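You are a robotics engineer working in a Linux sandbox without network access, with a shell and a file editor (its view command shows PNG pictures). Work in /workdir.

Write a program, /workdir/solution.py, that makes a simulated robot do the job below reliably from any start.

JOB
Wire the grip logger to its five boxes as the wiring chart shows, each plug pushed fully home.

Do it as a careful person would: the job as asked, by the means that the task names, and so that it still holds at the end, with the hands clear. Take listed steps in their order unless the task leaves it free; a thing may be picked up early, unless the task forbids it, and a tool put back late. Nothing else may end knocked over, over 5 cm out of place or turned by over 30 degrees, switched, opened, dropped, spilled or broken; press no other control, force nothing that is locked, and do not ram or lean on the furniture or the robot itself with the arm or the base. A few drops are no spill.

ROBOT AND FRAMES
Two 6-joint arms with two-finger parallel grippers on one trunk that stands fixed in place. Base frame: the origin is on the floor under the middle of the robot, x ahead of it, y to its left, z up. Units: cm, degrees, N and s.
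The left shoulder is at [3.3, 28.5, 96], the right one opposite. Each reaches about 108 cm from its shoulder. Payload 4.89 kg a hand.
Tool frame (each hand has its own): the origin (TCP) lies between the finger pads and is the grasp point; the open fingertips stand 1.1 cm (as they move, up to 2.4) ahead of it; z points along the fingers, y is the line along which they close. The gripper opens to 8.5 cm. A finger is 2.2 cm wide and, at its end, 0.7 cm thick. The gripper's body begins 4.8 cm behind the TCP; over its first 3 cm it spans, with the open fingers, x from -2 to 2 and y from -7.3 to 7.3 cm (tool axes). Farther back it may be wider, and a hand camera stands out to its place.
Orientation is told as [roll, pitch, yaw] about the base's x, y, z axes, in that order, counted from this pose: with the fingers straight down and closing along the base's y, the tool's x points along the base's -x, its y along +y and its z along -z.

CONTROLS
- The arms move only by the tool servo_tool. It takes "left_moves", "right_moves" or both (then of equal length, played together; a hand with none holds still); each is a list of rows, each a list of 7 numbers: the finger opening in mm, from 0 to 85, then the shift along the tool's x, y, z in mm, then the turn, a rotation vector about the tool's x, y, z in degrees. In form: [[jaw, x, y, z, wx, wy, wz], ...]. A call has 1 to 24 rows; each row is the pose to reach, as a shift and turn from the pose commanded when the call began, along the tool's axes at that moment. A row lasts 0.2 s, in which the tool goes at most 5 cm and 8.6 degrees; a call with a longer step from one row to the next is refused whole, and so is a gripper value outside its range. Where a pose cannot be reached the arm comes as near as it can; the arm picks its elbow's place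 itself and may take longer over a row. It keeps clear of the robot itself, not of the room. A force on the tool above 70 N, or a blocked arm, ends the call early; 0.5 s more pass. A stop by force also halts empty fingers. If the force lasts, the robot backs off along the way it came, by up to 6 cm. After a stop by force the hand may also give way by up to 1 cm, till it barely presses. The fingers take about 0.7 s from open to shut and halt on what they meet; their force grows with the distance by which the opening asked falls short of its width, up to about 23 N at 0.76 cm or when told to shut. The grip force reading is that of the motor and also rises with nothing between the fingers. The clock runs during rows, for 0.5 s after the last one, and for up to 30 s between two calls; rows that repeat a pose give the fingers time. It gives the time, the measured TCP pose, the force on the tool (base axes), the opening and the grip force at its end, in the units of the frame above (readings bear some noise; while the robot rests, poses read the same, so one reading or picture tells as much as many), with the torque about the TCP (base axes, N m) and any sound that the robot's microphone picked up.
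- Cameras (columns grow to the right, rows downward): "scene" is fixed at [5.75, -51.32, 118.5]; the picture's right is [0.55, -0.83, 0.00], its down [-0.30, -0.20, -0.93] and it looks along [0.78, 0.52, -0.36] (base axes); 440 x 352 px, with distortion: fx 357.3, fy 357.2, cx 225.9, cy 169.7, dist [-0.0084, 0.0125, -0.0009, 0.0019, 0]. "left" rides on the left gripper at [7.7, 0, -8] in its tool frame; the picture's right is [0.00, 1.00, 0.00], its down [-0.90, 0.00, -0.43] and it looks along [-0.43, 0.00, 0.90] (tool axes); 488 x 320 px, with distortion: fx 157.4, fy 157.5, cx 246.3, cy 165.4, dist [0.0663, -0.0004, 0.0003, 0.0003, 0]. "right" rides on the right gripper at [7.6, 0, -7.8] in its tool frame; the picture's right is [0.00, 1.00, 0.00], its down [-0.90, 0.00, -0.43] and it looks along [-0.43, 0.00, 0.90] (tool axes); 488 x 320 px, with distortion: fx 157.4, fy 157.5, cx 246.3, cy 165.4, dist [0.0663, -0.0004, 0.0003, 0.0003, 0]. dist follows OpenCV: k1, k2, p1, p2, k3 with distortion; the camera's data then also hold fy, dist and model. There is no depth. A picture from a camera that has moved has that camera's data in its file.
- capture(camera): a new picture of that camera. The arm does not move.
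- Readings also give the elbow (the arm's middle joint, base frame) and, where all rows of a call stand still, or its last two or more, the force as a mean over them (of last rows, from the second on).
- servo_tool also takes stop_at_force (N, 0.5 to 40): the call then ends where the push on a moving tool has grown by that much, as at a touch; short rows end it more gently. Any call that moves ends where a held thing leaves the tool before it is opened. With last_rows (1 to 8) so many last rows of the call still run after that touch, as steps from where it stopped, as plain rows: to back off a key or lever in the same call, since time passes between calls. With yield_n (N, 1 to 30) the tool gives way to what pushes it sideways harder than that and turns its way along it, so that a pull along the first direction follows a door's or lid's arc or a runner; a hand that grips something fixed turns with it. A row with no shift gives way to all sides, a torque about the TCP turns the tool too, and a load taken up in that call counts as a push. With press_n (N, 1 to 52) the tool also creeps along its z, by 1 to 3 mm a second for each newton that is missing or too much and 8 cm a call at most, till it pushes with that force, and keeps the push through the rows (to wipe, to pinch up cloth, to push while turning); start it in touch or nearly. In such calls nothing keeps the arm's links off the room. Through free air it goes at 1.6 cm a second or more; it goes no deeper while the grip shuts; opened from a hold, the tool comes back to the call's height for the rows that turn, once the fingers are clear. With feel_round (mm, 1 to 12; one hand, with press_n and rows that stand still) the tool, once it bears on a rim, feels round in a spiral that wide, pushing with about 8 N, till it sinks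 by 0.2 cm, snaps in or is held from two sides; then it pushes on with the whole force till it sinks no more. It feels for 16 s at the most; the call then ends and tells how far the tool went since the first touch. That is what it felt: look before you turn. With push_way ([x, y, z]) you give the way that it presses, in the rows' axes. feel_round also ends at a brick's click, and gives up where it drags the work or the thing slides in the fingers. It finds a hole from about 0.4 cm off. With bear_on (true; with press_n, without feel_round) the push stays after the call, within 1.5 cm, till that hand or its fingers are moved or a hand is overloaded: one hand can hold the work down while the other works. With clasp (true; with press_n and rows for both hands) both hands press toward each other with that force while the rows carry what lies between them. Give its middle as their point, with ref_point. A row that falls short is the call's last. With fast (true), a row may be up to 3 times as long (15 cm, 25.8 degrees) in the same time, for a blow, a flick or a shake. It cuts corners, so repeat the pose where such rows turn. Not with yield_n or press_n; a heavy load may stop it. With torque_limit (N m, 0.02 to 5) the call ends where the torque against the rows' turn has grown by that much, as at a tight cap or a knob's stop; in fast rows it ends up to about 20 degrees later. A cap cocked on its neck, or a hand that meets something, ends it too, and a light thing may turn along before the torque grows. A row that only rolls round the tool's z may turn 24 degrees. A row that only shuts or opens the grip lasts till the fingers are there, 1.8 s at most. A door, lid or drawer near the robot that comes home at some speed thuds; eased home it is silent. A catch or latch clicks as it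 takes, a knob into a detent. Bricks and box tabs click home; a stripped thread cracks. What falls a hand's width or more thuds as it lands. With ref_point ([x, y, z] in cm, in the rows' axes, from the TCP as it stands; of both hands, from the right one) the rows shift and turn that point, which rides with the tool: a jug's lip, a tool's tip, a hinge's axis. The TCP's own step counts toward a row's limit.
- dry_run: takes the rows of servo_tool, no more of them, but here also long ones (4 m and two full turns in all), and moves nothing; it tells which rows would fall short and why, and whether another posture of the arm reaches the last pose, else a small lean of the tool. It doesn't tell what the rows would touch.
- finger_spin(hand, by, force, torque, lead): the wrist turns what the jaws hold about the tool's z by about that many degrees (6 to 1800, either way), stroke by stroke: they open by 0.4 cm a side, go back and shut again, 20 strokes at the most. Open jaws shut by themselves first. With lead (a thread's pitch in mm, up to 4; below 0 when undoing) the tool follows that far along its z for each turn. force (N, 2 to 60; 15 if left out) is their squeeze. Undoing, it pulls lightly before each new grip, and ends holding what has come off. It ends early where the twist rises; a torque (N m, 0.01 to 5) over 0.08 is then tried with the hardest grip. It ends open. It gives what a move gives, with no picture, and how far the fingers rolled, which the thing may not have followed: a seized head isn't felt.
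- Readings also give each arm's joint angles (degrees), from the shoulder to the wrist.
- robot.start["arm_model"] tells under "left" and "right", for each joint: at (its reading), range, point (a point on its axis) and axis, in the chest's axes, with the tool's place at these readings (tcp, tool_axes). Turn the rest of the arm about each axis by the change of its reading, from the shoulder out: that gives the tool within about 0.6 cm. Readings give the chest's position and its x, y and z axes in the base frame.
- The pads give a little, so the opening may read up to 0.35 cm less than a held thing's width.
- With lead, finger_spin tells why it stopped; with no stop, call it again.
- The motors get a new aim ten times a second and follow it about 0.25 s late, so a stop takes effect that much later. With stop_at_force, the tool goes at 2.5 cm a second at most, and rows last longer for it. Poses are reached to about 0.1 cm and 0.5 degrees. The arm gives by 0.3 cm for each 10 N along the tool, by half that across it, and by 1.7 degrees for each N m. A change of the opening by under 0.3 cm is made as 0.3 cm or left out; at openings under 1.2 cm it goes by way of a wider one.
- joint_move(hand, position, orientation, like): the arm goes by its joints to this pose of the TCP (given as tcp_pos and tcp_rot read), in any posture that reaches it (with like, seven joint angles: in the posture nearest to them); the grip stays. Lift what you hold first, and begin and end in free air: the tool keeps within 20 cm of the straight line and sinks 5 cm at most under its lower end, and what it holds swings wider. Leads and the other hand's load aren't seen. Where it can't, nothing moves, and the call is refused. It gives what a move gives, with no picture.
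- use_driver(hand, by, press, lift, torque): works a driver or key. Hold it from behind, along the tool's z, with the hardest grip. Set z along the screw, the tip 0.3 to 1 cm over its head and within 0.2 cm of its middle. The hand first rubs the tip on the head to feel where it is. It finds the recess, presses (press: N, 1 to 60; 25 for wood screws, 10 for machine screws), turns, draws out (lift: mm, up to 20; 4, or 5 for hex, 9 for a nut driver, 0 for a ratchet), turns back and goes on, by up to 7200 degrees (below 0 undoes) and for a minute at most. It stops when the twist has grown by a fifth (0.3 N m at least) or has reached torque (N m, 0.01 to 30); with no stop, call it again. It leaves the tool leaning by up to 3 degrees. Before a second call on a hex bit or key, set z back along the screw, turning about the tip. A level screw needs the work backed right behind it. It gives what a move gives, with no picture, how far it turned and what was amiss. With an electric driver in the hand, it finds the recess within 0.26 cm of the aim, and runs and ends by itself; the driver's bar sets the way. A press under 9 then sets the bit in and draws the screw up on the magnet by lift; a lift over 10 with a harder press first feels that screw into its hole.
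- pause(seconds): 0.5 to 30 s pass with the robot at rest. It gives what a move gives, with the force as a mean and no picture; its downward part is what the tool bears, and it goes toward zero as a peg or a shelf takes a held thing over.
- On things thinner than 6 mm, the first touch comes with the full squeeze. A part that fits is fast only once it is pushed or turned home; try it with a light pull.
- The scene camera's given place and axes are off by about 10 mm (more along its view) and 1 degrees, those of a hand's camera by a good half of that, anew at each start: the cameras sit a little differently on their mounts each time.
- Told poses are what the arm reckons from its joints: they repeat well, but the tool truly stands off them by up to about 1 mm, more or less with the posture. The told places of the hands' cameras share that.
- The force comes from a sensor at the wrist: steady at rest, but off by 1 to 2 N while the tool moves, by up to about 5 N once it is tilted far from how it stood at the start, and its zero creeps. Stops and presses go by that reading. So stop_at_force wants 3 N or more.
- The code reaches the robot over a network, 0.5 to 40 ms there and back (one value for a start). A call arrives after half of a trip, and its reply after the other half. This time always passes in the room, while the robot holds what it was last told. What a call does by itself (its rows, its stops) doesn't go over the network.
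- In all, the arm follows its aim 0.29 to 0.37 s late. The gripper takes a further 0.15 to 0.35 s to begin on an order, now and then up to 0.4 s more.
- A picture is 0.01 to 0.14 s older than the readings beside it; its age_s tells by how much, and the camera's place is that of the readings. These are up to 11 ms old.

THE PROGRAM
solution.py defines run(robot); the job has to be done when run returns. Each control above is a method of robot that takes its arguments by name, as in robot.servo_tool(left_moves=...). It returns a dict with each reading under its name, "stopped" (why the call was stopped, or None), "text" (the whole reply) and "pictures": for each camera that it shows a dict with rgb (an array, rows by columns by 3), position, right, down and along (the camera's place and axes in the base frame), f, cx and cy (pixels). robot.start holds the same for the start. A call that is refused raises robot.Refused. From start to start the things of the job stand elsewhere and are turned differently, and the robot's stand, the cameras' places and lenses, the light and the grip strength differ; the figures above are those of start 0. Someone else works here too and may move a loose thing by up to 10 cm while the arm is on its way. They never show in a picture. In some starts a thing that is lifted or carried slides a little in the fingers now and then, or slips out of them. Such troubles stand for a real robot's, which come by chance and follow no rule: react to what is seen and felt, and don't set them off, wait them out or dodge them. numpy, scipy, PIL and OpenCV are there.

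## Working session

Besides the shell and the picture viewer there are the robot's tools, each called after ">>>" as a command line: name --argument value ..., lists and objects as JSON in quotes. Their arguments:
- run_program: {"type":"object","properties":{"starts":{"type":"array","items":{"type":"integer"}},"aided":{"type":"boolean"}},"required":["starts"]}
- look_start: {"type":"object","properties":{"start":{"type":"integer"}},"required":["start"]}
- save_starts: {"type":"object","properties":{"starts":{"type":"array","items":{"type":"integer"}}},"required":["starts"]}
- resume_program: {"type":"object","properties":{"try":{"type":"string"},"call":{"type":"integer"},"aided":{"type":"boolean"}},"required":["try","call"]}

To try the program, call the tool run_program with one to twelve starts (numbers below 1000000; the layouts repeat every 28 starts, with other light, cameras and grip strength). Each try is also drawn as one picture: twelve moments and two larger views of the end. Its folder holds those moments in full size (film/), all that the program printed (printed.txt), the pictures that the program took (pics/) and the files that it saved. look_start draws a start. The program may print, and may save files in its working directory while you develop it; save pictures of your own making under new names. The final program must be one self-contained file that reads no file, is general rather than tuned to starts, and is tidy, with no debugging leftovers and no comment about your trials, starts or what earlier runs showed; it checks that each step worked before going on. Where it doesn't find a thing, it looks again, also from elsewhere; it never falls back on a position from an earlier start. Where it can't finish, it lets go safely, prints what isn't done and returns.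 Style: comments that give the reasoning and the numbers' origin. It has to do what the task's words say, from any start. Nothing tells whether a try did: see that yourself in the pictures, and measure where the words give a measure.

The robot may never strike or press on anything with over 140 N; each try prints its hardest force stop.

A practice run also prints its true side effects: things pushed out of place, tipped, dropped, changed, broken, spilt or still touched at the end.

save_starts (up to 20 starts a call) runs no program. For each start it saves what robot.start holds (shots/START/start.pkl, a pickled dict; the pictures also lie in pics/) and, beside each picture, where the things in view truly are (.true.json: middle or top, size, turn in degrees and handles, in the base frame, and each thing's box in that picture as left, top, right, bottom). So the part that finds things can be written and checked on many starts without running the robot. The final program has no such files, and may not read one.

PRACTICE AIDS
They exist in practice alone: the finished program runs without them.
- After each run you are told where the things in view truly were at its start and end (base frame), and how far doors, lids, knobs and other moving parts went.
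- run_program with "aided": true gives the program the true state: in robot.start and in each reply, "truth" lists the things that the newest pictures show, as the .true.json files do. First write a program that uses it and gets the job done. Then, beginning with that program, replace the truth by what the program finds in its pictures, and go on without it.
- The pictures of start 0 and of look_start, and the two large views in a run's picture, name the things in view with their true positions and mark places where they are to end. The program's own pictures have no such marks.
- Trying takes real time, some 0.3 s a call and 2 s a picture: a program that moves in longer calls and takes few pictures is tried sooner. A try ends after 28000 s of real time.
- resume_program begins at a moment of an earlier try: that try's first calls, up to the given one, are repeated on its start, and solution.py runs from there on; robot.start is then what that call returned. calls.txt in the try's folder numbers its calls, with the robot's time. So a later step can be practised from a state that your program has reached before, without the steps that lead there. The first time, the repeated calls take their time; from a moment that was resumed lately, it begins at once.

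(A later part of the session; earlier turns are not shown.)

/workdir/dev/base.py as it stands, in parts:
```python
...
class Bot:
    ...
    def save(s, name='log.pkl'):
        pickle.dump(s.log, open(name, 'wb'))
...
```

>>> run_program --starts '[308,309,310,311,312,313,314,315,316,317,318,319]'

```text
start 308: the program ran to its end; ended at 1184 s after 675 calls; force stops 0; side effects: none; picture: runs/039_start308/film.png
truly, at the start (base frame, cm): black lead middle [76.2, 17.5, 74.2]; black plug middle [67.5, 12.8, 74.6], turned 83.0 degrees; black plug middle [68.9, 24.2, 74.6], turned 83.0 degrees; red lead middle [86.4, 30.6, 77.6]; red plug middle [77.2, 25.2, 74.7], turned 84.0 degrees; red plug middle [78.3, 36.5, 74.7], turned 84.0 degrees; yellow lead middle [79.4, -1.2, 74.3]; yellow plug middle [71.3, -8.5, 74.7], turned 101.0 degrees; yellow plug middle [69.2, 2.7, 74.7], turned 101.0 degrees; white lead middle [82.8, -38.5, 74.2]; white plug middle [81.0, -46.6, 74.5], turned 97.0 degrees; white plug middle [79.1, -33.9, 74.5], turned 84.0 degrees; green lead middle [79.3, -15.4, 74.2]; green plug middle [76.0, -24.5, 74.6], turned 124.0 degrees; green plug middle [69.6, -15.1, 74.6], turned 124.0 degrees
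truly, at the end (base frame, cm): black lead middle [76.5, 18.3, 75.3]; black plug middle [85.1, 6.7, 77.6], turned -89.0 degrees; black plug middle [85.1, 29.5, 77.6], turned -90.0 degrees; red lead middle [80.6, 7.9, 77.1]; red plug middle [85.9, 2.3, 77.6], turned -89.0 degrees; red plug middle [85.9, 17.5, 77.6], turned -90.0 degrees; yellow lead middle [76.3, -11.5, 75.3]; yellow plug middle [85.9, -20.5, 77.6], turned -91.0 degrees; yellow plug middle [85.9, -2.1, 77.6], turned -89.0 degrees; white lead middle [76.1, -18.5, 75.6]; white plug middle [85.0, -30.5, 77.6], turned -90.0 degrees; white plug middle [85.0, -6.4, 77.6], turned -90.0 degrees; green lead middle [76.6, -24.4, 75.7]; green plug middle [85.2, -40.5, 77.6], turned -90.0 degrees; green plug middle [85.2, -10.8, 77.6], turned -91.0 degrees
All ten plugs are home.

start 309: the program ran to its end; ended at 963 s after 561 calls; force stops 0; side effects: none; picture: runs/039_start309/film.png
truly, at the start (base frame, cm): black lead middle [82.7, 7.4, 74.4]; black plug middle [80.6, -0.3, 74.6], turned 94.0 degrees; black plug middle [79.9, 11.1, 74.6], turned 94.0 degrees; red lead middle [78.3, 25.3, 74.3]; red plug middle [69.1, 18.9, 74.7], turned 94.0 degrees; red plug middle [68.3, 30.3, 74.7], turned 94.0 degrees; yellow lead middle [77.7, -8.7, 74.3]; yellow plug middle [68.4, -14.6, 74.7], turned 91.0 degrees; yellow plug middle [68.3, -3.2, 74.7], turned 91.0 degrees; white lead middle [81.9, -47.5, 74.4]; white plug middle [74.8, -56.5, 74.5], turned 86.0 degrees; white plug middle [75.0, -45.1, 74.6], turned 86.0 degrees; green lead middle [76.9, -32.8, 74.3]; green plug middle [67.0, -38.4, 74.6], turned 54.0 degrees; green plug middle [73.7, -29.5, 74.7], turned 57.0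 degrees
truly, at the end (base frame, cm): black lead middle [77.0, 14.1, 75.8]; black plug middle [85.1, 1.8, 77.6], turned -90.0 degrees; black plug middle [85.1, 24.5, 77.6], turned -90.0 degrees; red lead middle [75.3, 4.8, 75.5]; red plug middle [85.9, -2.7, 77.6], turned -89.0 degrees; red plug middle [85.9, 12.5, 77.6], turned -90.0 degrees; yellow lead middle [76.1, -16.5, 75.3]; yellow plug middle [85.9, -25.5, 77.6], turned -90.0 degrees; yellow plug middle [85.9, -7.0, 77.6], turned -90.0 degrees; white lead middle [76.0, -23.2, 75.5]; white plug middle [85.0, -35.5, 77.6], turned -90.0 degrees; white plug middle [85.0, -11.3, 77.6], turned -92.0 degrees; green lead middle [79.1, -29.5, 76.4]; green plug middle [85.2, -45.5, 77.6], turned -90.0 degrees; green plug middle [85.2, -15.8, 77.6], turned -90.0 degrees
All ten plugs are home.

start 310: the program ran to its end; ended at 966 s after 541 calls; force stops 0; side effects: none; picture: runs/039_start310/film.png
truly, at the start (base frame, cm): black lead middle [82.2, 7.2, 74.2]; black plug middle [78.4, 3.1, 74.6], turned 94.0 degrees; black plug middle [77.6, 14.5, 74.6], turned 94.0 degrees; red lead middle [81.4, 36.0, 74.3]; red plug middle [75.6, 26.5, 74.7], turned 118.0 degrees; red plug middle [70.3, 36.6, 74.7], turned 118.0 degrees; yellow lead middle [80.1, -9.8, 74.3]; yellow plug middle [70.1, -14.4, 74.7], turned 84.0 degrees; yellow plug middle [71.4, -3.1, 74.7], turned 84.0 degrees; white lead middle [82.1, -43.6, 74.2]; white plug middle [78.9, -49.9, 74.5], turned 107.0 degrees; white plug middle [75.6, -38.9, 74.5], turned 107.0 degrees; green lead middle [80.9, -25.6, 74.2]; green plug middle [74.1, -30.4, 74.6], turned 66.0 degrees; green plug middle [78.7, -20.0, 74.6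], turned 66.0 degrees
truly, at the end (base frame, cm): black lead middle [76.3, 13.3, 75.6]; black plug middle [85.1, 1.8, 77.6], turned -90.0 degrees; black plug middle [85.1, 24.5, 77.6], turned -90.0 degrees; red lead middle [75.3, 4.8, 75.5]; red plug middle [85.9, -2.7, 77.6], turned -89.0 degrees; red plug middle [85.9, 12.5, 77.6], turned -90.0 degrees; yellow lead middle [76.5, -16.5, 75.3]; yellow plug middle [85.9, -25.5, 77.6], turned -91.0 degrees; yellow plug middle [85.9, -7.0, 77.6], turned -90.0 degrees; white lead middle [76.2, -23.4, 75.2]; white plug middle [85.0, -35.6, 77.5], turned -90.0 degrees; white plug middle [85.0, -11.4, 77.6], turned -90.0 degrees; green lead middle [79.0, -30.5, 76.2]; green plug middle [85.2, -45.5, 77.6], turned -90.0 degrees; green plug middle [85.2, -15.8, 77.6], turned -90.0 degrees
All ten plugs are home.

start 311: the program ran to its end; ended at 1133 s after 656 calls; force stops 0; side effects: none; picture: runs/039_start311/film.png
truly, at the start (base frame, cm): black lead middle [79.2, 12.7, 74.7]; black plug middle [71.4, 4.6, 74.6], turned 84.0 degrees; black plug middle [72.4, 15.9, 74.7], turned 86.0 degrees; red lead middle [82.6, 35.4, 74.3]; red plug middle [74.0, 32.7, 74.7], turned 88.0 degrees; red plug middle [74.4, 44.1, 74.7], turned 88.0 degrees; yellow lead middle [84.5, 2.3, 76.2]; yellow plug middle [81.6, -4.5, 74.7], turned 103.0 degrees; yellow plug middle [79.0, 6.6, 74.8], turned 103.0 degrees; white lead middle [75.4, -28.8, 74.2]; white plug middle [69.9, -36.9, 74.5], turned 111.0 degrees; white plug middle [65.9, -26.3, 74.5], turned 111.0 degrees; green lead middle [79.9, -15.8, 74.3]; green plug middle [71.2, -19.9, 74.6], turned 61.0 degrees; green plug middle [76.7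, -10.0, 74.6], turned 61.0 degrees
truly, at the end (base frame, cm): black lead middle [80.7, 16.9, 75.6]; black plug middle [85.1, 11.7, 77.6], turned 89.0 degrees; black plug middle [85.1, 34.5, 77.6], turned -90.0 degrees; red lead middle [75.9, 14.2, 75.5]; red plug middle [85.9, 7.3, 77.6], turned -90.0 degrees; red plug middle [85.9, 22.4, 77.6], turned -89.0 degrees; yellow lead middle [80.8, -3.3, 76.3]; yellow plug middle [85.9, -15.5, 77.6], turned -90.0 degrees; yellow plug middle [85.9, 3.0, 77.6], turned -128.0 degrees; white lead middle [76.5, -13.7, 75.2]; white plug middle [85.0, -25.5, 77.6], turned -90.0 degrees; white plug middle [85.1, -1.4, 77.6], turned -90.0 degrees; green lead middle [78.4, -20.6, 75.9]; green plug middle [85.2, -35.5, 77.6], turned -90.0 degrees; green plug middle [85.2, -5.8, 77.6], turned -90.0 degrees
All ten plugs are home.

start 312: the program ran to its end; ended at 897 s after 544 calls; force stops 0; side effects: none; picture: runs/039_start312/film.png
truly, at the start (base frame, cm): black lead middle [76.5, -0.4, 74.2]; black plug middle [67.7, -5.0, 74.6], turned 83.0 degrees; black plug middle [69.2, 6.4, 74.6], turned 83.0 degrees; red lead middle [81.0, 24.1, 74.3]; red plug middle [70.6, 22.1, 74.7], turned 54.0 degrees; red plug middle [77.4, 31.3, 74.7], turned 54.0 degrees; yellow lead middle [82.6, -9.8, 74.3]; yellow plug middle [75.2, -13.0, 74.7], turned 88.0 degrees; yellow plug middle [77.8, -0.5, 74.7], turned 81.0 degrees; white lead middle [78.5, -51.6, 74.2]; white plug middle [68.9, -53.6, 74.5], turned 66.0 degrees; white plug middle [73.5, -43.2, 74.5], turned 66.0 degrees; green lead middle [79.3, -23.4, 74.2]; green plug middle [71.7, -29.4, 74.6], turned 92.0 degrees; green plug middle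 [71.2, -18.0, 74.6], turned 92.0 degrees
truly, at the end (base frame, cm): black lead middle [76.4, 13.2, 75.3]; black plug middle [85.0, 1.7, 77.6], turned -88.0 degrees; black plug middle [85.1, 24.5, 77.6], turned -90.0 degrees; red lead middle [76.6, 5.6, 75.8]; red plug middle [85.9, -2.7, 77.6], turned -89.0 degrees; red plug middle [85.9, 12.4, 77.6], turned -89.0 degrees; yellow lead middle [76.4, -16.8, 75.9]; yellow plug middle [85.9, -25.5, 77.6], turned -90.0 degrees; yellow plug middle [85.9, -7.0, 77.6], turned -90.0 degrees; white lead middle [75.6, -23.6, 75.8]; white plug middle [85.0, -35.5, 77.6], turned -90.0 degrees; white plug middle [85.0, -11.4, 77.6], turned -90.0 degrees; green lead middle [77.0, -30.6, 75.2]; green plug middle [85.2, -45.5, 77.6], turned -90.0 degrees; green plug middle [85.2, -15.8, 77.6], turned -90.0 degrees
All ten plugs are home.

start 313: the program ran to its end; ended at 1101 s after 597 calls; force stops 0; side effects: none; picture: runs/039_start313/film.png
truly, at the start (base frame, cm): black lead middle [81.8, 12.6, 74.2]; black plug middle [76.5, 6.4, 74.6], turned 98.0 degrees; black plug middle [74.9, 17.7, 74.6], turned 98.0 degrees; red lead middle [84.6, 28.1, 74.3]; red plug middle [78.7, 23.9, 74.8], turned 114.0 degrees; red plug middle [74.0, 34.3, 74.7], turned 114.0 degrees; yellow lead middle [82.6, -4.4, 74.3]; yellow plug middle [75.2, -9.2, 74.7], turned 77.0 degrees; yellow plug middle [77.8, 1.9, 74.7], turned 77.0 degrees; white lead middle [82.8, -38.7, 74.4]; white plug middle [80.5, -48.6, 74.5], turned 108.0 degrees; white plug middle [78.8, -41.1, 74.8], turned 134.0 degrees; green lead middle [82.8, -21.1, 74.7]; green plug middle [84.4, -27.3, 74.7], turned 121.0 degrees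; green plug middle [78.6, -17.4, 74.6], turned 120.0 degrees
truly, at the end (base frame, cm): black lead middle [77.3, 17.3, 75.7]; black plug middle [85.1, 6.8, 77.6], turned -90.0 degrees; red lead middle [75.0, 9.9, 75.5]; red plug middle [85.9, 2.3, 77.6], turned -89.0 degrees; red plug middle [85.9, 17.5, 77.6], turned -91.0 degrees; yellow lead middle [76.8, -11.2, 75.4]; yellow plug middle [85.9, -20.5, 77.6], turned -90.0 degrees; yellow plug middle [85.9, -2.0, 77.6], turned -90.0 degrees; white lead middle [78.1, -15.7, 76.2]; white plug middle [85.0, -30.6, 77.6], turned -90.0 degrees; white plug middle [85.0, -6.4, 77.6], turned -90.0 degrees; green lead middle [78.8, -28.3, 76.0]; green plug middle [85.2, -40.6, 77.6], turned -90.0 degrees; green plug middle [85.2, -10.8, 77.6], turned -90.0 degrees
All ten plugs are home.

start 314: the program ran to its end; ended at 904 s after 520 calls; force stops 0; side effects: none; picture: runs/039_start314/film.png
truly, at the start (base frame, cm): black lead middle [77.3, 7.6, 74.4]; black plug middle [68.2, 4.3, 74.6], turned 68.0 degrees; black plug middle [70.5, 15.6, 74.6], turned 78.0 degrees; red lead middle [82.3, 38.6, 74.3]; red plug middle [75.4, 29.8, 74.7], turned 111.0 degrees; red plug middle [71.3, 40.4, 74.7], turned 111.0 degrees; yellow lead middle [76.3, 5.3, 74.3]; yellow plug middle [66.7, -0.4, 74.7], turned 88.0 degrees; yellow plug middle [67.1, 11.1, 74.7], turned 91.0 degrees; white lead middle [83.0, -38.7, 74.4]; white plug middle [80.3, -43.9, 74.5], turned 81.0 degrees; white plug middle [82.0, -32.6, 74.5], turned 81.0 degrees; green lead middle [81.8, -20.8, 74.3]; green plug middle [79.7, -28.3, 74.6], turned 101.0 degrees; green plug middle [77.6, -17.1, 74.6], turned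 101.0 degrees
truly, at the end (base frame, cm): black lead middle [79.5, 11.9, 75.9]; black plug middle [85.1, 6.8, 77.6], turned -89.0 degrees; black plug middle [85.1, 29.5, 77.6], turned -90.0 degrees; red lead middle [75.3, 9.8, 75.7]; red plug middle [85.9, 2.4, 77.6], turned -90.0 degrees; red plug middle [85.9, 17.5, 77.6], turned -90.0 degrees; yellow lead middle [79.0, -5.1, 76.1]; yellow plug middle [85.9, -20.5, 77.6], turned -90.0 degrees; yellow plug middle [85.9, -2.0, 77.6], turned -90.0 degrees; white lead middle [77.9, -16.7, 76.0]; white plug middle [85.0, -30.5, 77.6], turned -90.0 degrees; white plug middle [85.0, -6.5, 77.5], turned -86.0 degrees; green lead middle [79.2, -25.5, 76.6]; green plug middle [85.3, -40.5, 77.6], turned -90.0 degrees; green plug middle [85.3, -10.8, 77.6], turned -90.0 degrees
All ten plugs are home.

start 315: the program ran to its end; ended at 919 s after 515 calls; force stops 0; side effects: none; picture: runs/039_start315/film.png
truly, at the start (base frame, cm): black lead middle [76.9, 20.1, 74.3]; black plug middle [69.3, 13.8, 74.7], turned 95.0 degrees; black plug middle [68.3, 24.9, 74.6], turned 96.0 degrees; red lead middle [81.6, 36.2, 74.3]; red plug middle [71.1, 32.2, 74.7], turned 80.0 degrees; red plug middle [73.1, 43.5, 74.7], turned 80.0 degrees; yellow lead middle [77.1, 12.6, 74.3]; yellow plug middle [67.9, 6.4, 74.7], turned 91.0 degrees; yellow plug middle [67.6, 17.9, 74.8], turned 95.0 degrees; white lead middle [77.5, -27.2, 74.2]; white plug middle [73.8, -36.3, 74.5], turned 122.0 degrees; white plug middle [67.7, -26.7, 74.5], turned 123.0 degrees; green lead middle [78.7, -5.2, 74.2]; green plug middle [76.3, -14.6, 74.6], turned 129.0 degrees; green plug middle [69.0, -5.7, 74.6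], turned 129.0 degrees
truly, at the end (base frame, cm): black lead middle [79.5, 17.3, 76.0]; black plug middle [85.1, 11.8, 77.6], turned -90.0 degrees; black plug middle [85.1, 34.5, 77.6], turned -90.0 degrees; red lead middle [75.4, 14.8, 75.5]; red plug middle [85.9, 7.4, 77.6], turned -90.0 degrees; red plug middle [85.9, 22.5, 77.6], turned -90.0 degrees; yellow lead middle [75.9, -4.5, 75.2]; yellow plug middle [85.9, -15.5, 77.6], turned -91.0 degrees; yellow plug middle [85.9, 3.0, 77.6], turned -90.0 degrees; white lead middle [76.0, -13.5, 75.4]; white plug middle [85.0, -25.5, 77.6], turned -90.0 degrees; white plug middle [85.1, -1.4, 77.6], turned -90.0 degrees; green lead middle [78.2, -20.6, 76.1]; green plug middle [85.2, -35.5, 77.6], turned -90.0 degrees; green plug middle [85.3, -5.8, 77.6], turned -90.0 degrees
All ten plugs are home.

start 316: the program ran to its end; ended at 897 s after 517 calls; force stops 0; side effects: none; picture: runs/039_start316/film.png
truly, at the start (base frame, cm): black lead middle [79.2, 20.8, 74.3]; black plug middle [75.8, 18.1, 75.0], turned 119.0 degrees; black plug middle [69.5, 27.4, 74.6], turned 121.0 degrees; red lead middle [89.0, 40.4, 74.3]; red plug middle [80.5, 33.1, 74.7], turned 100.0 degrees; red plug middle [78.5, 44.4, 74.7], turned 100.0 degrees; yellow lead middle [83.6, -4.3, 74.7]; yellow plug middle [80.2, -10.7, 74.7], turned 93.0 degrees; yellow plug middle [79.5, 0.7, 74.7], turned 94.0 degrees; white lead middle [78.1, -41.9, 74.2]; white plug middle [70.4, -48.1, 74.5], turned 94.0 degrees; white plug middle [69.7, -36.7, 74.5], turned 94.0 degrees; green lead middle [79.1, -19.9, 74.2]; green plug middle [75.1, -26.8, 74.6], turned 123.0 degrees; green plug middle [69.0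, -17.2, 74.6], turned 123.0 degrees
truly, at the end (base frame, cm): black lead middle [78.5, 16.7, 75.7]; black plug middle [85.1, 6.7, 77.6], turned -90.0 degrees; black plug middle [85.1, 29.5, 77.6], turned -90.0 degrees; red lead middle [75.5, 9.8, 75.4]; red plug middle [85.9, 2.3, 77.6], turned -89.0 degrees; red plug middle [85.9, 17.5, 77.6], turned -90.0 degrees; yellow lead middle [80.4, -14.6, 76.2]; yellow plug middle [85.9, -20.5, 77.6], turned -90.0 degrees; yellow plug middle [85.9, -2.0, 77.6], turned -90.0 degrees; white lead middle [76.0, -18.6, 75.7]; white plug middle [85.0, -30.6, 77.6], turned -90.0 degrees; white plug middle [85.1, -6.4, 77.6], turned -90.0 degrees; green lead middle [77.2, -25.7, 75.3]; green plug middle [85.2, -40.5, 77.6], turned -90.0 degrees; green plug middle [85.3, -10.8, 77.6], turned -90.0 degrees
All ten plugs are home.

start 317: the program ran to its end; ended at 1242 s after 665 calls; force stops 0; side effects: none; picture: runs/039_start317/film.png
truly, at the start (base frame, cm): black lead middle [81.6, 17.9, 74.2]; black plug middle [73.9, 12.6, 74.6], turned 73.0 degrees; black plug middle [77.3, 23.5, 74.6], turned 73.0 degrees; red lead middle [77.7, 36.6, 74.8]; red plug middle [76.3, 30.1, 74.7], turned 95.0 degrees; red plug middle [75.2, 42.6, 74.7], turned -153.0 degrees; yellow lead middle [83.2, 0.7, 74.4]; yellow plug middle [78.4, -3.9, 74.7], turned 85.0 degrees; yellow plug middle [79.3, 7.5, 74.7], turned 85.0 degrees; white lead middle [82.8, -31.8, 74.7]; white plug middle [82.5, -37.1, 74.6], turned 121.0 degrees; white plug middle [76.7, -27.3, 74.5], turned 121.0 degrees; green lead middle [80.1, -15.2, 74.2]; green plug middle [73.7, -22.5, 74.6], turned 103.0 degrees; green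 plug middle [71.1, -11.4, 74.6], turned 103.0 degrees
truly, at the end (base frame, cm): black lead middle [77.6, 21.8, 76.0]; black plug middle [85.1, 11.7, 77.6], turned -88.0 degrees; black plug middle [85.1, 34.5, 77.6], turned -90.0 degrees; red lead middle [74.3, 16.1, 76.3]; red plug middle [85.9, 7.4, 77.6], turned -90.0 degrees; red plug middle [85.9, 22.4, 77.6], turned -90.0 degrees; yellow lead middle [77.0, -6.7, 75.7]; yellow plug middle [85.9, -15.5, 77.6], turned -90.0 degrees; yellow plug middle [85.9, 3.0, 77.6], turned -90.0 degrees; white lead middle [80.7, -17.0, 76.8]; white plug middle [85.0, -25.5, 77.6], turned -90.0 degrees; white plug middle [85.0, -1.5, 77.6], turned -90.0 degrees; green lead middle [77.9, -20.9, 75.9]; green plug middle [85.2, -35.5, 77.6], turned -90.0 degrees; green plug middle [85.3, -5.8, 77.6], turned -90.0 degrees
All ten plugs are home.

start 318: the program ran to its end; ended at 930 s after 530 calls; force stops 0; side effects: none; picture: runs/039_start318/film.png
truly, at the start (base frame, cm): black lead middle [75.3, 3.3, 74.2]; black plug middle [67.7, -3.0, 74.6], turned 95.0 degrees; black plug middle [66.7, 8.3, 74.6], turned 95.0 degrees; red lead middle [77.0, 33.9, 74.3]; red plug middle [67.1, 28.7, 74.7], turned 87.0 degrees; red plug middle [67.7, 40.0, 74.7], turned 87.0 degrees; yellow lead middle [81.0, -4.4, 74.3]; yellow plug middle [75.5, -10.1, 74.7], turned 120.0 degrees; yellow plug middle [72.7, 2.2, 74.7], turned 114.0 degrees; white lead middle [79.4, -34.9, 74.3]; white plug middle [75.5, -44.1, 74.5], turned 120.0 degrees; white plug middle [69.6, -34.4, 74.5], turned 125.0 degrees; green lead middle [78.8, -24.4, 74.3]; green plug middle [68.6, -25.0, 74.7], turned 57.0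 degrees; green plug middle [75.4, -15.7, 74.6], turned 60.0 degrees
truly, at the end (base frame, cm): black lead middle [76.1, 18.2, 75.4]; black plug middle [85.1, 6.8, 77.6], turned -90.0 degrees; black plug middle [85.1, 29.4, 77.6], turned -88.0 degrees; red lead middle [75.3, 9.8, 75.5]; red plug middle [85.9, 2.4, 77.6], turned -90.0 degrees; red plug middle [85.9, 17.5, 77.6], turned -90.0 degrees; yellow lead middle [77.6, -12.5, 76.0]; yellow plug middle [85.9, -20.5, 77.6], turned -91.0 degrees; yellow plug middle [85.9, -2.1, 77.6], turned -89.0 degrees; white lead middle [76.5, -19.0, 75.6]; white plug middle [85.0, -30.5, 77.6], turned -90.0 degrees; white plug middle [85.0, -6.5, 77.6], turned -90.0 degrees; green lead middle [77.9, -25.1, 75.6]; green plug middle [85.2, -40.5, 77.6], turned -90.0 degrees; green plug middle [85.2, -10.8, 77.6], turned -91.0 degrees
All ten plugs are home.

start 319: the program ran to its end; ended at 1539 s after 860 calls; force stops 0; side effects: none; picture: runs/039_start319/film.png
truly, at the start (base frame, cm): black lead middle [75.7, 9.2, 74.2]; black plug middle [66.0, 7.1, 74.6], turned 67.0 degrees; black plug middle [70.4, 17.7, 74.6], turned 67.0 degrees; red lead middle [84.6, 29.7, 74.3]; red plug middle [80.4, 28.7, 74.7], turned 88.0 degrees; red plug middle [80.8, 40.1, 74.7], turned 88.0 degrees; yellow lead middle [82.3, -5.3, 74.3]; yellow plug middle [74.9, -12.7, 74.7], turned 90.0 degrees; yellow plug middle [74.9, -1.3, 74.7], turned 90.0 degrees; white lead middle [78.7, -39.2, 74.2]; white plug middle [70.3, -44.4, 74.5], turned 86.0 degrees; white plug middle [71.0, -33.0, 74.5], turned 86.0 degrees; green lead middle [81.7, -21.6, 74.2]; green plug middle [77.4, -28.7, 74.6],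 turned 87.0 degrees; green plug middle [78.0, -17.4, 74.6], turned 87.0 degrees
truly, at the end (base frame, cm): black lead middle [80.5, 16.0, 76.0]; black plug middle [85.1, 6.8, 77.6], turned -90.0 degrees; black plug middle [85.1, 29.4, 77.6], turned -89.0 degrees; red lead middle [80.4, 9.0, 77.5]; red plug middle [85.9, 2.4, 77.6], turned -90.0 degrees; red plug middle [85.9, 17.4, 77.6], turned -90.0 degrees; yellow lead middle [76.9, -11.2, 75.3]; yellow plug middle [85.9, -20.5, 77.6], turned -90.0 degrees; yellow plug middle [85.9, -2.0, 77.6], turned -90.0 degrees; white lead middle [76.3, -18.3, 75.7]; white plug middle [85.0, -30.5, 77.6], turned -90.0 degrees; white plug middle [85.0, -6.5, 77.6], turned -90.0 degrees; green lead middle [76.6, -25.5, 75.5]; green plug middle [85.2, -40.5, 77.6], turned -90.0 degrees; green plug middle [85.2, -10.8, 77.6], turned -90.0 degrees
All ten plugs are home.
```

```bash
cd /workdir; python3 - <<'E'
from PIL import Image
import glob
M=Image.new('RGB',(1280,800))
for j,r in enumerate(('039_start311','039_start313')):
    f=Image.open(f'runs/{r}/film.png').convert('RGB')
    last=Image.open(sorted(glob.glob(f'runs/{r}/film/*'))[-1]).convert('RGB')
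    M.paste(last,(0,400*j)); M.paste(f.crop((640,600,1280,1000)),(640,400*j))
M.resize((1600,1000),Image.LANCZOS).save('dev/m.png')
E
```

```text
(no output)
```

View /workdir/dev/m.png

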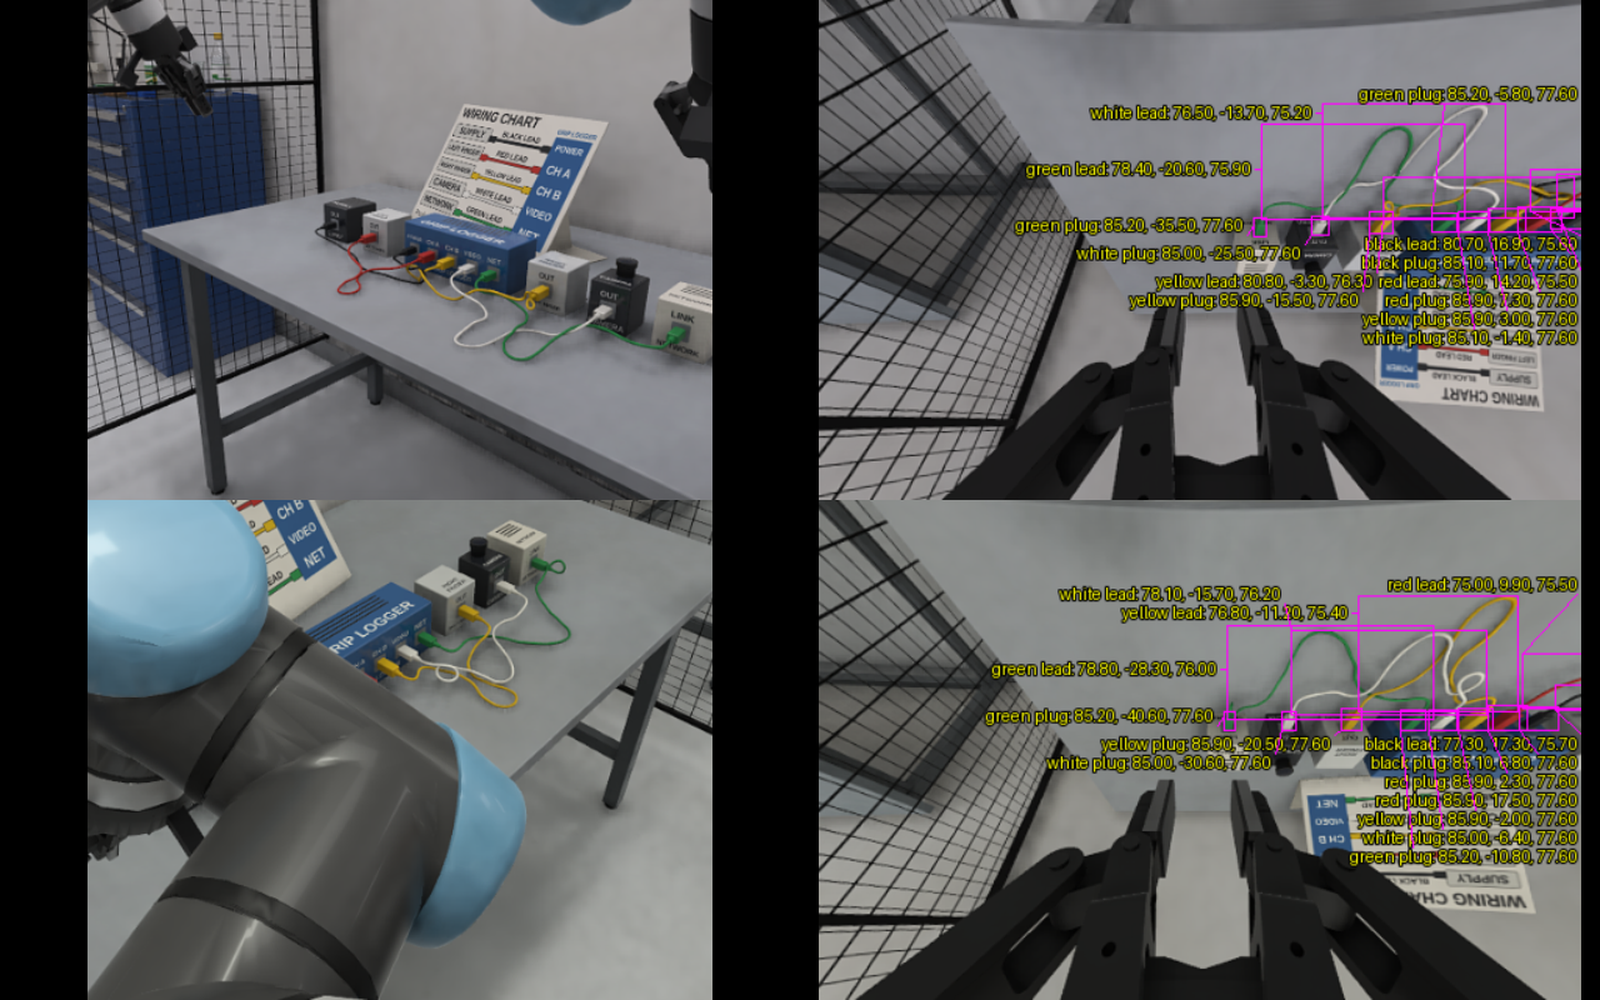

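>>> run_program --starts '[320,321,322,323,324,325,326,327]'

```text
start 320: the program ran to its end; ended at 2666 s after 1369 calls; force stops 0; side effects: none; picture: runs/040_start320/film.png
truly, at the start (base frame, cm): black lead middle [80.3, 6.6, 74.2]; black plug middle [71.1, 3.1, 74.6], turned 76.0 degrees; black plug middle [73.9, 14.1, 74.6], turned 76.0 degrees; red lead middle [81.7, 25.7, 74.3]; red plug middle [73.2, 20.9, 74.7], turned 97.0 degrees; red plug middle [71.7, 32.2, 74.7], turned 97.0 degrees; yellow lead middle [77.6, -11.9, 74.3]; yellow plug middle [66.7, -13.8, 74.7], turned 68.0 degrees; yellow plug middle [71.0, -3.2, 74.7], turned 68.0 degrees; white lead middle [82.4, -43.7, 74.3]; white plug middle [81.3, -48.8, 74.5], turned 110.0 degrees; white plug middle [77.4, -38.1, 74.5], turned 110.0 degrees; green lead middle [77.5, -28.8, 74.3]; green plug middle [66.7, -31.5, 74.6], turned 53.0 degrees; green plug middle [75.0, -20.3, 74.6], turned 42.0 degrees
truly, at the end (base frame, cm): black lead middle [76.8, 13.3, 75.8]; black plug middle [85.1, 1.7, 77.6], turned -88.0 degrees; black plug middle [85.1, 24.5, 77.6], turned -89.0 degrees; red lead middle [75.7, 4.4, 75.5]; red plug middle [85.9, -2.6, 77.6], turned -89.0 degrees; red plug middle [85.9, 12.5, 77.6], turned -89.0 degrees; yellow lead middle [76.9, -16.5, 75.3]; yellow plug middle [85.9, -25.5, 77.6], turned -90.0 degrees; yellow plug middle [85.9, -7.0, 77.6], turned -90.0 degrees; white lead middle [80.9, -23.6, 75.8]; white plug middle [80.4, -37.3, 74.5], turned 179.0 degrees; white plug middle [85.0, -11.3, 77.6], turned -93.0 degrees; green lead middle [77.2, -31.0, 75.6]; green plug middle [85.3, -45.5, 77.6], turned -90.0 degrees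; green plug middle [84.8, -15.7, 78.8], turned -92.0 degrees
Not done: green lead in NET, white lead in CAMERA

start 321: the program ran to its end; ended at 892 s after 508 calls; force stops 0; side effects: none; picture: runs/040_start321/film.png
truly, at the start (base frame, cm): black lead middle [77.4, 7.5, 74.5]; black plug middle [70.8, -3.4, 74.6], turned 84.0 degrees; black plug middle [72.0, 7.9, 74.7], turned 84.0 degrees; red lead middle [83.1, 30.0, 74.3]; red plug middle [75.4, 28.0, 74.7], turned 80.0 degrees; red plug middle [77.4, 39.3, 74.7], turned 80.0 degrees; yellow lead middle [82.2, 1.8, 76.0]; yellow plug middle [81.6, -8.0, 74.7], turned 107.0 degrees; yellow plug middle [78.3, 2.9, 74.7], turned 107.0 degrees; white lead middle [78.5, -44.7, 74.2]; white plug middle [69.4, -48.3, 74.5], turned 76.0 degrees; white plug middle [72.2, -37.3, 74.5], turned 76.0 degrees; green lead middle [77.3, -27.7, 74.2]; green plug middle [68.7, -32.2, 74.6], turned 81.0 degrees; green plug middle [70.5, -20.9, 74.6], turned 81.0 degrees
truly, at the end (base frame, cm): black lead middle [76.5, 17.8, 76.0]; black plug middle [85.0, 6.7, 77.6], turned -87.0 degrees; black plug middle [85.1, 29.5, 77.6], turned -90.0 degrees; red lead middle [75.6, 9.4, 76.0]; red plug middle [85.9, 2.4, 77.6], turned -90.0 degrees; red plug middle [85.9, 17.5, 77.6], turned -90.0 degrees; yellow lead middle [80.6, -4.5, 77.3]; yellow plug middle [85.9, -20.5, 77.6], turned -90.0 degrees; yellow plug middle [85.9, -2.1, 77.6], turned -90.0 degrees; white lead middle [77.5, -18.4, 76.3]; white plug middle [85.0, -30.5, 77.6], turned -90.0 degrees; white plug middle [85.0, -6.4, 77.6], turned -90.0 degrees; green lead middle [77.4, -25.6, 75.2]; green plug middle [85.2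, -40.5, 77.6], turned -90.0 degrees; green plug middle [85.2, -10.9, 77.6], turned -89.0 degrees
All ten plugs are home.

start 322: the program ran to its end; ended at 982 s after 551 calls; force stops 0; side effects: none; picture: runs/040_start322/film.png
truly, at the start (base frame, cm): black lead middle [77.6, 10.7, 74.2]; black plug middle [67.8, 9.3, 74.6], turned 63.0 degrees; black plug middle [73.0, 19.4, 74.6], turned 63.0 degrees; red lead middle [81.4, 32.7, 74.3]; red plug middle [71.4, 27.8, 74.7], turned 86.0 degrees; red plug middle [72.2, 39.1, 74.7], turned 86.0 degrees; yellow lead middle [80.3, -2.6, 74.3]; yellow plug middle [73.7, -11.3, 74.7], turned 111.0 degrees; yellow plug middle [69.5, -0.7, 74.7], turned 111.0 degrees; white lead middle [82.4, -38.5, 74.3]; white plug middle [81.2, -46.3, 74.5], turned 91.0 degrees; white plug middle [81.0, -34.9, 74.5], turned 91.0 degrees; green lead middle [77.9, -22.0, 74.2]; green plug middle [70.7, -28.5, 74.6], turned 96.0 degrees; green plug middle [69.5, -17.2, 74.6], turned 96.0 degrees
truly, at the end (base frame, cm): black lead middle [76.6, 18.0, 75.4]; black plug middle [85.1, 6.7, 77.6], turned -88.0 degrees; red lead middle [75.4, 9.8, 75.4]; red plug middle [85.9, 2.4, 77.6], turned -90.0 degrees; red plug middle [85.9, 17.5, 77.6], turned -90.0 degrees; yellow lead middle [76.3, -11.5, 75.3]; yellow plug middle [85.9, -20.5, 77.6], turned -90.0 degrees; yellow plug middle [85.9, -2.1, 77.6], turned -89.0 degrees; white lead middle [82.4, -17.7, 77.1]; white plug middle [85.0, -30.5, 77.6], turned -90.0 degrees; white plug middle [85.0, -6.4, 77.6], turned -90.0 degrees; green lead middle [76.9, -25.7, 75.7]; green plug middle [85.2, -40.5, 77.6], turned -90.0 degrees; green plug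 middle [85.2, -10.8, 77.6], turned -90.0 degrees
All ten plugs are home.

start 323: the program ran to its end; ended at 1000 s after 584 calls; force stops 0; side effects: none; picture: runs/040_start323/film.png
truly, at the start (base frame, cm): black lead middle [76.8, 22.4, 74.2]; black plug middle [68.5, 16.9, 74.6], turned 89.0 degrees; black plug middle [68.8, 28.3, 74.6], turned 89.0 degrees; red lead middle [81.3, 36.1, 74.3]; red plug middle [71.1, 35.2, 74.7], turned 58.0 degrees; red plug middle [77.2, 44.9, 74.7], turned 58.0 degrees; yellow lead middle [82.0, -0.1, 74.3]; yellow plug middle [73.2, -5.1, 74.7], turned 70.0 degrees; yellow plug middle [77.1, 5.6, 74.7], turned 70.0 degrees; white lead middle [82.7, -33.6, 75.3]; white plug middle [86.1, -42.9, 74.5], turned 113.0 degrees; white plug middle [81.2, -32.7, 74.8], turned 131.0 degrees; green lead middle [74.0, -17.7, 74.2]; green plug middle [65.5, -22.2, 74.6], turned 82.0 degrees; green plug middle [67.1, -10.9, 74.6], turned 82.0 degrees
truly, at the end (base frame, cm): black lead middle [76.8, 23.2, 75.3]; black plug middle [85.1, 11.8, 77.6], turned -90.0 degrees; black plug middle [85.1, 34.5, 77.6], turned -90.0 degrees; red lead middle [75.4, 15.3, 75.6]; red plug middle [85.9, 7.4, 77.6], turned -90.0 degrees; red plug middle [85.9, 22.5, 77.6], turned -90.0 degrees; yellow lead middle [77.4, -5.9, 75.6]; yellow plug middle [85.9, -15.5, 77.6], turned -90.0 degrees; yellow plug middle [85.9, 2.9, 77.6], turned -89.0 degrees; white lead middle [77.0, -15.7, 77.0]; white plug middle [85.0, -25.5, 77.6], turned -90.0 degrees; white plug middle [85.0, -1.4, 77.6], turned -90.0 degrees; green lead middle [77.8, -18.9, 75.7]; green plug middle [85.2, -35.5, 77.6], turned -90.0 degrees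; green plug middle [85.2, -5.8, 77.6], turned -91.0 degrees
All ten plugs are home.

start 324: the program ran to its end; ended at 1039 s after 599 calls; force stops 0; side effects: none; picture: runs/040_start324/film.png
truly, at the start (base frame, cm): black lead middle [74.5, 23.0, 74.2]; black plug middle [66.8, 16.7, 74.6], turned 94.0 degrees; black plug middle [65.9, 28.0, 74.6], turned 94.0 degrees; red lead middle [83.7, 39.0, 74.5]; red plug middle [77.1, 36.2, 74.8], turned 105.0 degrees; red plug middle [75.6, 47.4, 74.7], turned 108.0 degrees; yellow lead middle [82.9, 5.1, 74.3]; yellow plug middle [78.4, -2.5, 74.7], turned 92.0 degrees; yellow plug middle [78.0, 8.9, 74.7], turned 92.0 degrees; white lead middle [75.6, -23.2, 74.3]; white plug middle [72.7, -32.6, 74.5], turned 128.0 degrees; white plug middle [65.8, -23.6, 74.5], turned 128.0 degrees; green lead middle [76.1, -14.3, 74.3]; green plug middle [66.9, -17.1, 74.7], turned 71.0 degrees; green plug middle [70.3, -6.0, 74.6], turned 72.0 degrees
truly, at the end (base frame, cm): black lead middle [78.2, 26.9, 76.3]; black plug middle [85.1, 16.8, 77.6], turned -90.0 degrees; black plug middle [85.1, 39.5, 77.6], turned -90.0 degrees; red lead middle [76.9, 20.9, 75.5]; red plug middle [85.9, 12.4, 77.6], turned -90.0 degrees; red plug middle [85.9, 27.5, 77.6], turned -90.0 degrees; yellow lead middle [80.4, -3.9, 76.1]; yellow plug middle [85.9, -10.5, 77.6], turned -91.0 degrees; yellow plug middle [85.9, 8.0, 77.6], turned -90.0 degrees; white lead middle [76.1, -9.1, 75.4]; white plug middle [85.0, -20.5, 77.6], turned -90.0 degrees; white plug middle [85.0, 3.5, 77.6], turned -88.0 degrees; green lead middle [77.8, -15.0, 75.7]; green plug middle [85.2, -30.5, 77.6], turned -90.0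 degrees; green plug middle [85.2, -0.8, 77.6], turned -93.0 degrees
All ten plugs are home.

start 325: the program ran to its end; ended at 967 s after 550 calls; force stops 0; side effects: none; picture: runs/040_start325/film.png
truly, at the start (base frame, cm): black lead middle [82.2, 13.1, 74.2]; black plug middle [79.5, 8.5, 74.6], turned 108.0 degrees; black plug middle [75.9, 19.3, 74.6], turned 108.0 degrees; red lead middle [85.8, 41.6, 74.3]; red plug middle [78.4, 33.3, 74.7], turned 108.0 degrees; red plug middle [74.9, 44.2, 74.7], turned 108.0 degrees; yellow lead middle [79.7, -3.5, 74.3]; yellow plug middle [72.0, -11.3, 74.7], turned 104.0 degrees; yellow plug middle [69.3, -0.2, 74.7], turned 104.0 degrees; white lead middle [82.8, -40.8, 74.3]; white plug middle [82.6, -53.1, 74.5], turned 117.0 degrees; white plug middle [77.3, -43.0, 74.6], turned 118.0 degrees; green lead middle [76.8, -19.5, 74.2]; green plug middle [71.7, -27.7, 74.6], turned 112.0 degrees; green plug middle [67.5, -17.1, 74.6], turned 112.0 degrees
truly, at the end (base frame, cm): black lead middle [77.4, 17.7, 75.6]; black plug middle [85.1, 6.8, 77.6], turned -92.0 degrees; red lead middle [75.3, 9.9, 75.5]; red plug middle [85.9, 2.4, 77.6], turned -90.0 degrees; red plug middle [85.9, 17.4, 77.6], turned -90.0 degrees; yellow lead middle [78.3, -10.9, 75.3]; yellow plug middle [85.9, -20.5, 77.6], turned -91.0 degrees; yellow plug middle [85.9, -2.1, 77.6], turned -89.0 degrees; white lead middle [75.8, -18.9, 75.3]; white plug middle [85.0, -30.6, 77.6], turned -90.0 degrees; white plug middle [85.0, -6.4, 77.6], turned -90.0 degrees; green lead middle [77.3, -25.6, 75.4]; green plug middle [85.2, -40.5, 77.6], turned -90.0 degrees; green plug middle [85.2, -10.8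, 77.6], turned -90.0 degrees
All ten plugs are home.

start 326: the program ran to its end; ended at 986 s after 586 calls; force stops 0; side effects: none; picture: runs/040_start326/film.png
truly, at the start (base frame, cm): black lead middle [77.5, 8.0, 74.2]; black plug middle [71.7, -0.1, 74.6], turned 109.0 degrees; black plug middle [67.9, 10.7, 74.6], turned 109.0 degrees; red lead middle [81.7, 23.3, 74.3]; red plug middle [72.6, 16.8, 74.7], turned 95.0 degrees; red plug middle [71.7, 28.2, 74.7], turned 95.0 degrees; yellow lead middle [82.6, -9.6, 74.6]; yellow plug middle [75.2, -13.1, 74.7], turned 67.0 degrees; yellow plug middle [79.6, -2.6, 74.7], turned 67.0 degrees; white lead middle [82.8, -43.8, 74.3]; white plug middle [82.9, -54.9, 74.5], turned 116.0 degrees; white plug middle [77.4, -44.4, 75.0], turned 113.0 degrees; green lead middle [78.1, -23.1, 74.2]; green plug middle [73.1, -31.4, 74.6], turned 113.0 degrees; green plug middle [68.6, -20.9, 74.6], turned 113.0 degrees
truly, at the end (base frame, cm): black lead middle [76.7, 13.3, 75.5]; black plug middle [85.1, 1.7, 77.6], turned -88.0 degrees; black plug middle [85.1, 24.5, 77.6], turned -90.0 degrees; red lead middle [75.4, 4.8, 75.4]; red plug middle [85.9, -2.6, 77.6], turned -90.0 degrees; red plug middle [85.9, 12.5, 77.6], turned -90.0 degrees; yellow lead middle [79.5, -12.6, 76.1]; yellow plug middle [85.9, -25.5, 77.6], turned -90.0 degrees; yellow plug middle [85.9, -7.0, 77.6], turned -90.0 degrees; white lead middle [75.6, -24.1, 75.6]; white plug middle [85.1, -35.5, 77.6], turned -90.0 degrees; white plug middle [85.0, -11.4, 77.6], turned -90.0 degrees; green lead middle [78.0, -30.4, 76.3]; green plug middle [85.3, -45.5, 77.6], turned -90.0 degrees; green plug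 middle [85.2, -15.8, 77.6], turned -90.0 degrees
All ten plugs are home.

start 327: the program ran to its end; ended at 955 s after 545 calls; force stops 0; side effects: none; picture: runs/040_start327/film.png
truly, at the start (base frame, cm): black lead middle [78.2, 16.6, 74.2]; black plug middle [73.4, 7.9, 74.6], turned 116.0 degrees; black plug middle [68.4, 18.1, 74.6], turned 116.0 degrees; red lead middle [82.8, 28.9, 75.6]; red plug middle [81.7, 23.1, 74.7], turned 79.0 degrees; red plug middle [78.9, 34.4, 74.9], turned 104.0 degrees; yellow lead middle [80.0, -8.1, 74.3]; yellow plug middle [69.0, -9.1, 74.7], turned 64.0 degrees; yellow plug middle [74.1, 1.1, 74.7], turned 64.0 degrees; white lead middle [74.7, -36.3, 74.2]; white plug middle [67.1, -42.5, 74.5], turned 94.0 degrees; white plug middle [66.3, -31.1, 74.5], turned 94.0 degrees; green lead middle [82.7, -21.2, 74.5]; green plug middle [82.6, -28.1, 74.6], turned 106.0 degrees; green plug middle [79.5, -17.1, 74.6], turned 106.0 degrees
truly, at the end (base frame, cm): black lead middle [76.9, 18.1, 75.5]; black plug middle [85.1, 6.7, 77.6], turned -88.0 degrees; black plug middle [85.1, 29.4, 77.6], turned -89.0 degrees; red lead middle [79.2, 11.0, 76.3]; red plug middle [85.9, 2.4, 77.6], turned -90.0 degrees; red plug middle [85.9, 17.4, 77.6], turned -82.0 degrees; yellow lead middle [76.7, -11.7, 75.3]; yellow plug middle [85.9, -20.6, 77.6], turned -90.0 degrees; yellow plug middle [85.9, -2.1, 77.6], turned -90.0 degrees; white lead middle [75.4, -18.7, 75.4]; white plug middle [85.0, -30.6, 77.6], turned -90.0 degrees; white plug middle [85.1, -6.4, 77.6], turned -90.0 degrees; green lead middle [80.1, -29.1, 76.4]; green plug middle [85.2, -40.5, 77.6], turned -90.0 degrees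; green plug middle [85.2, -10.8, 77.6], turned -90.0 degrees
All ten plugs are home.
```

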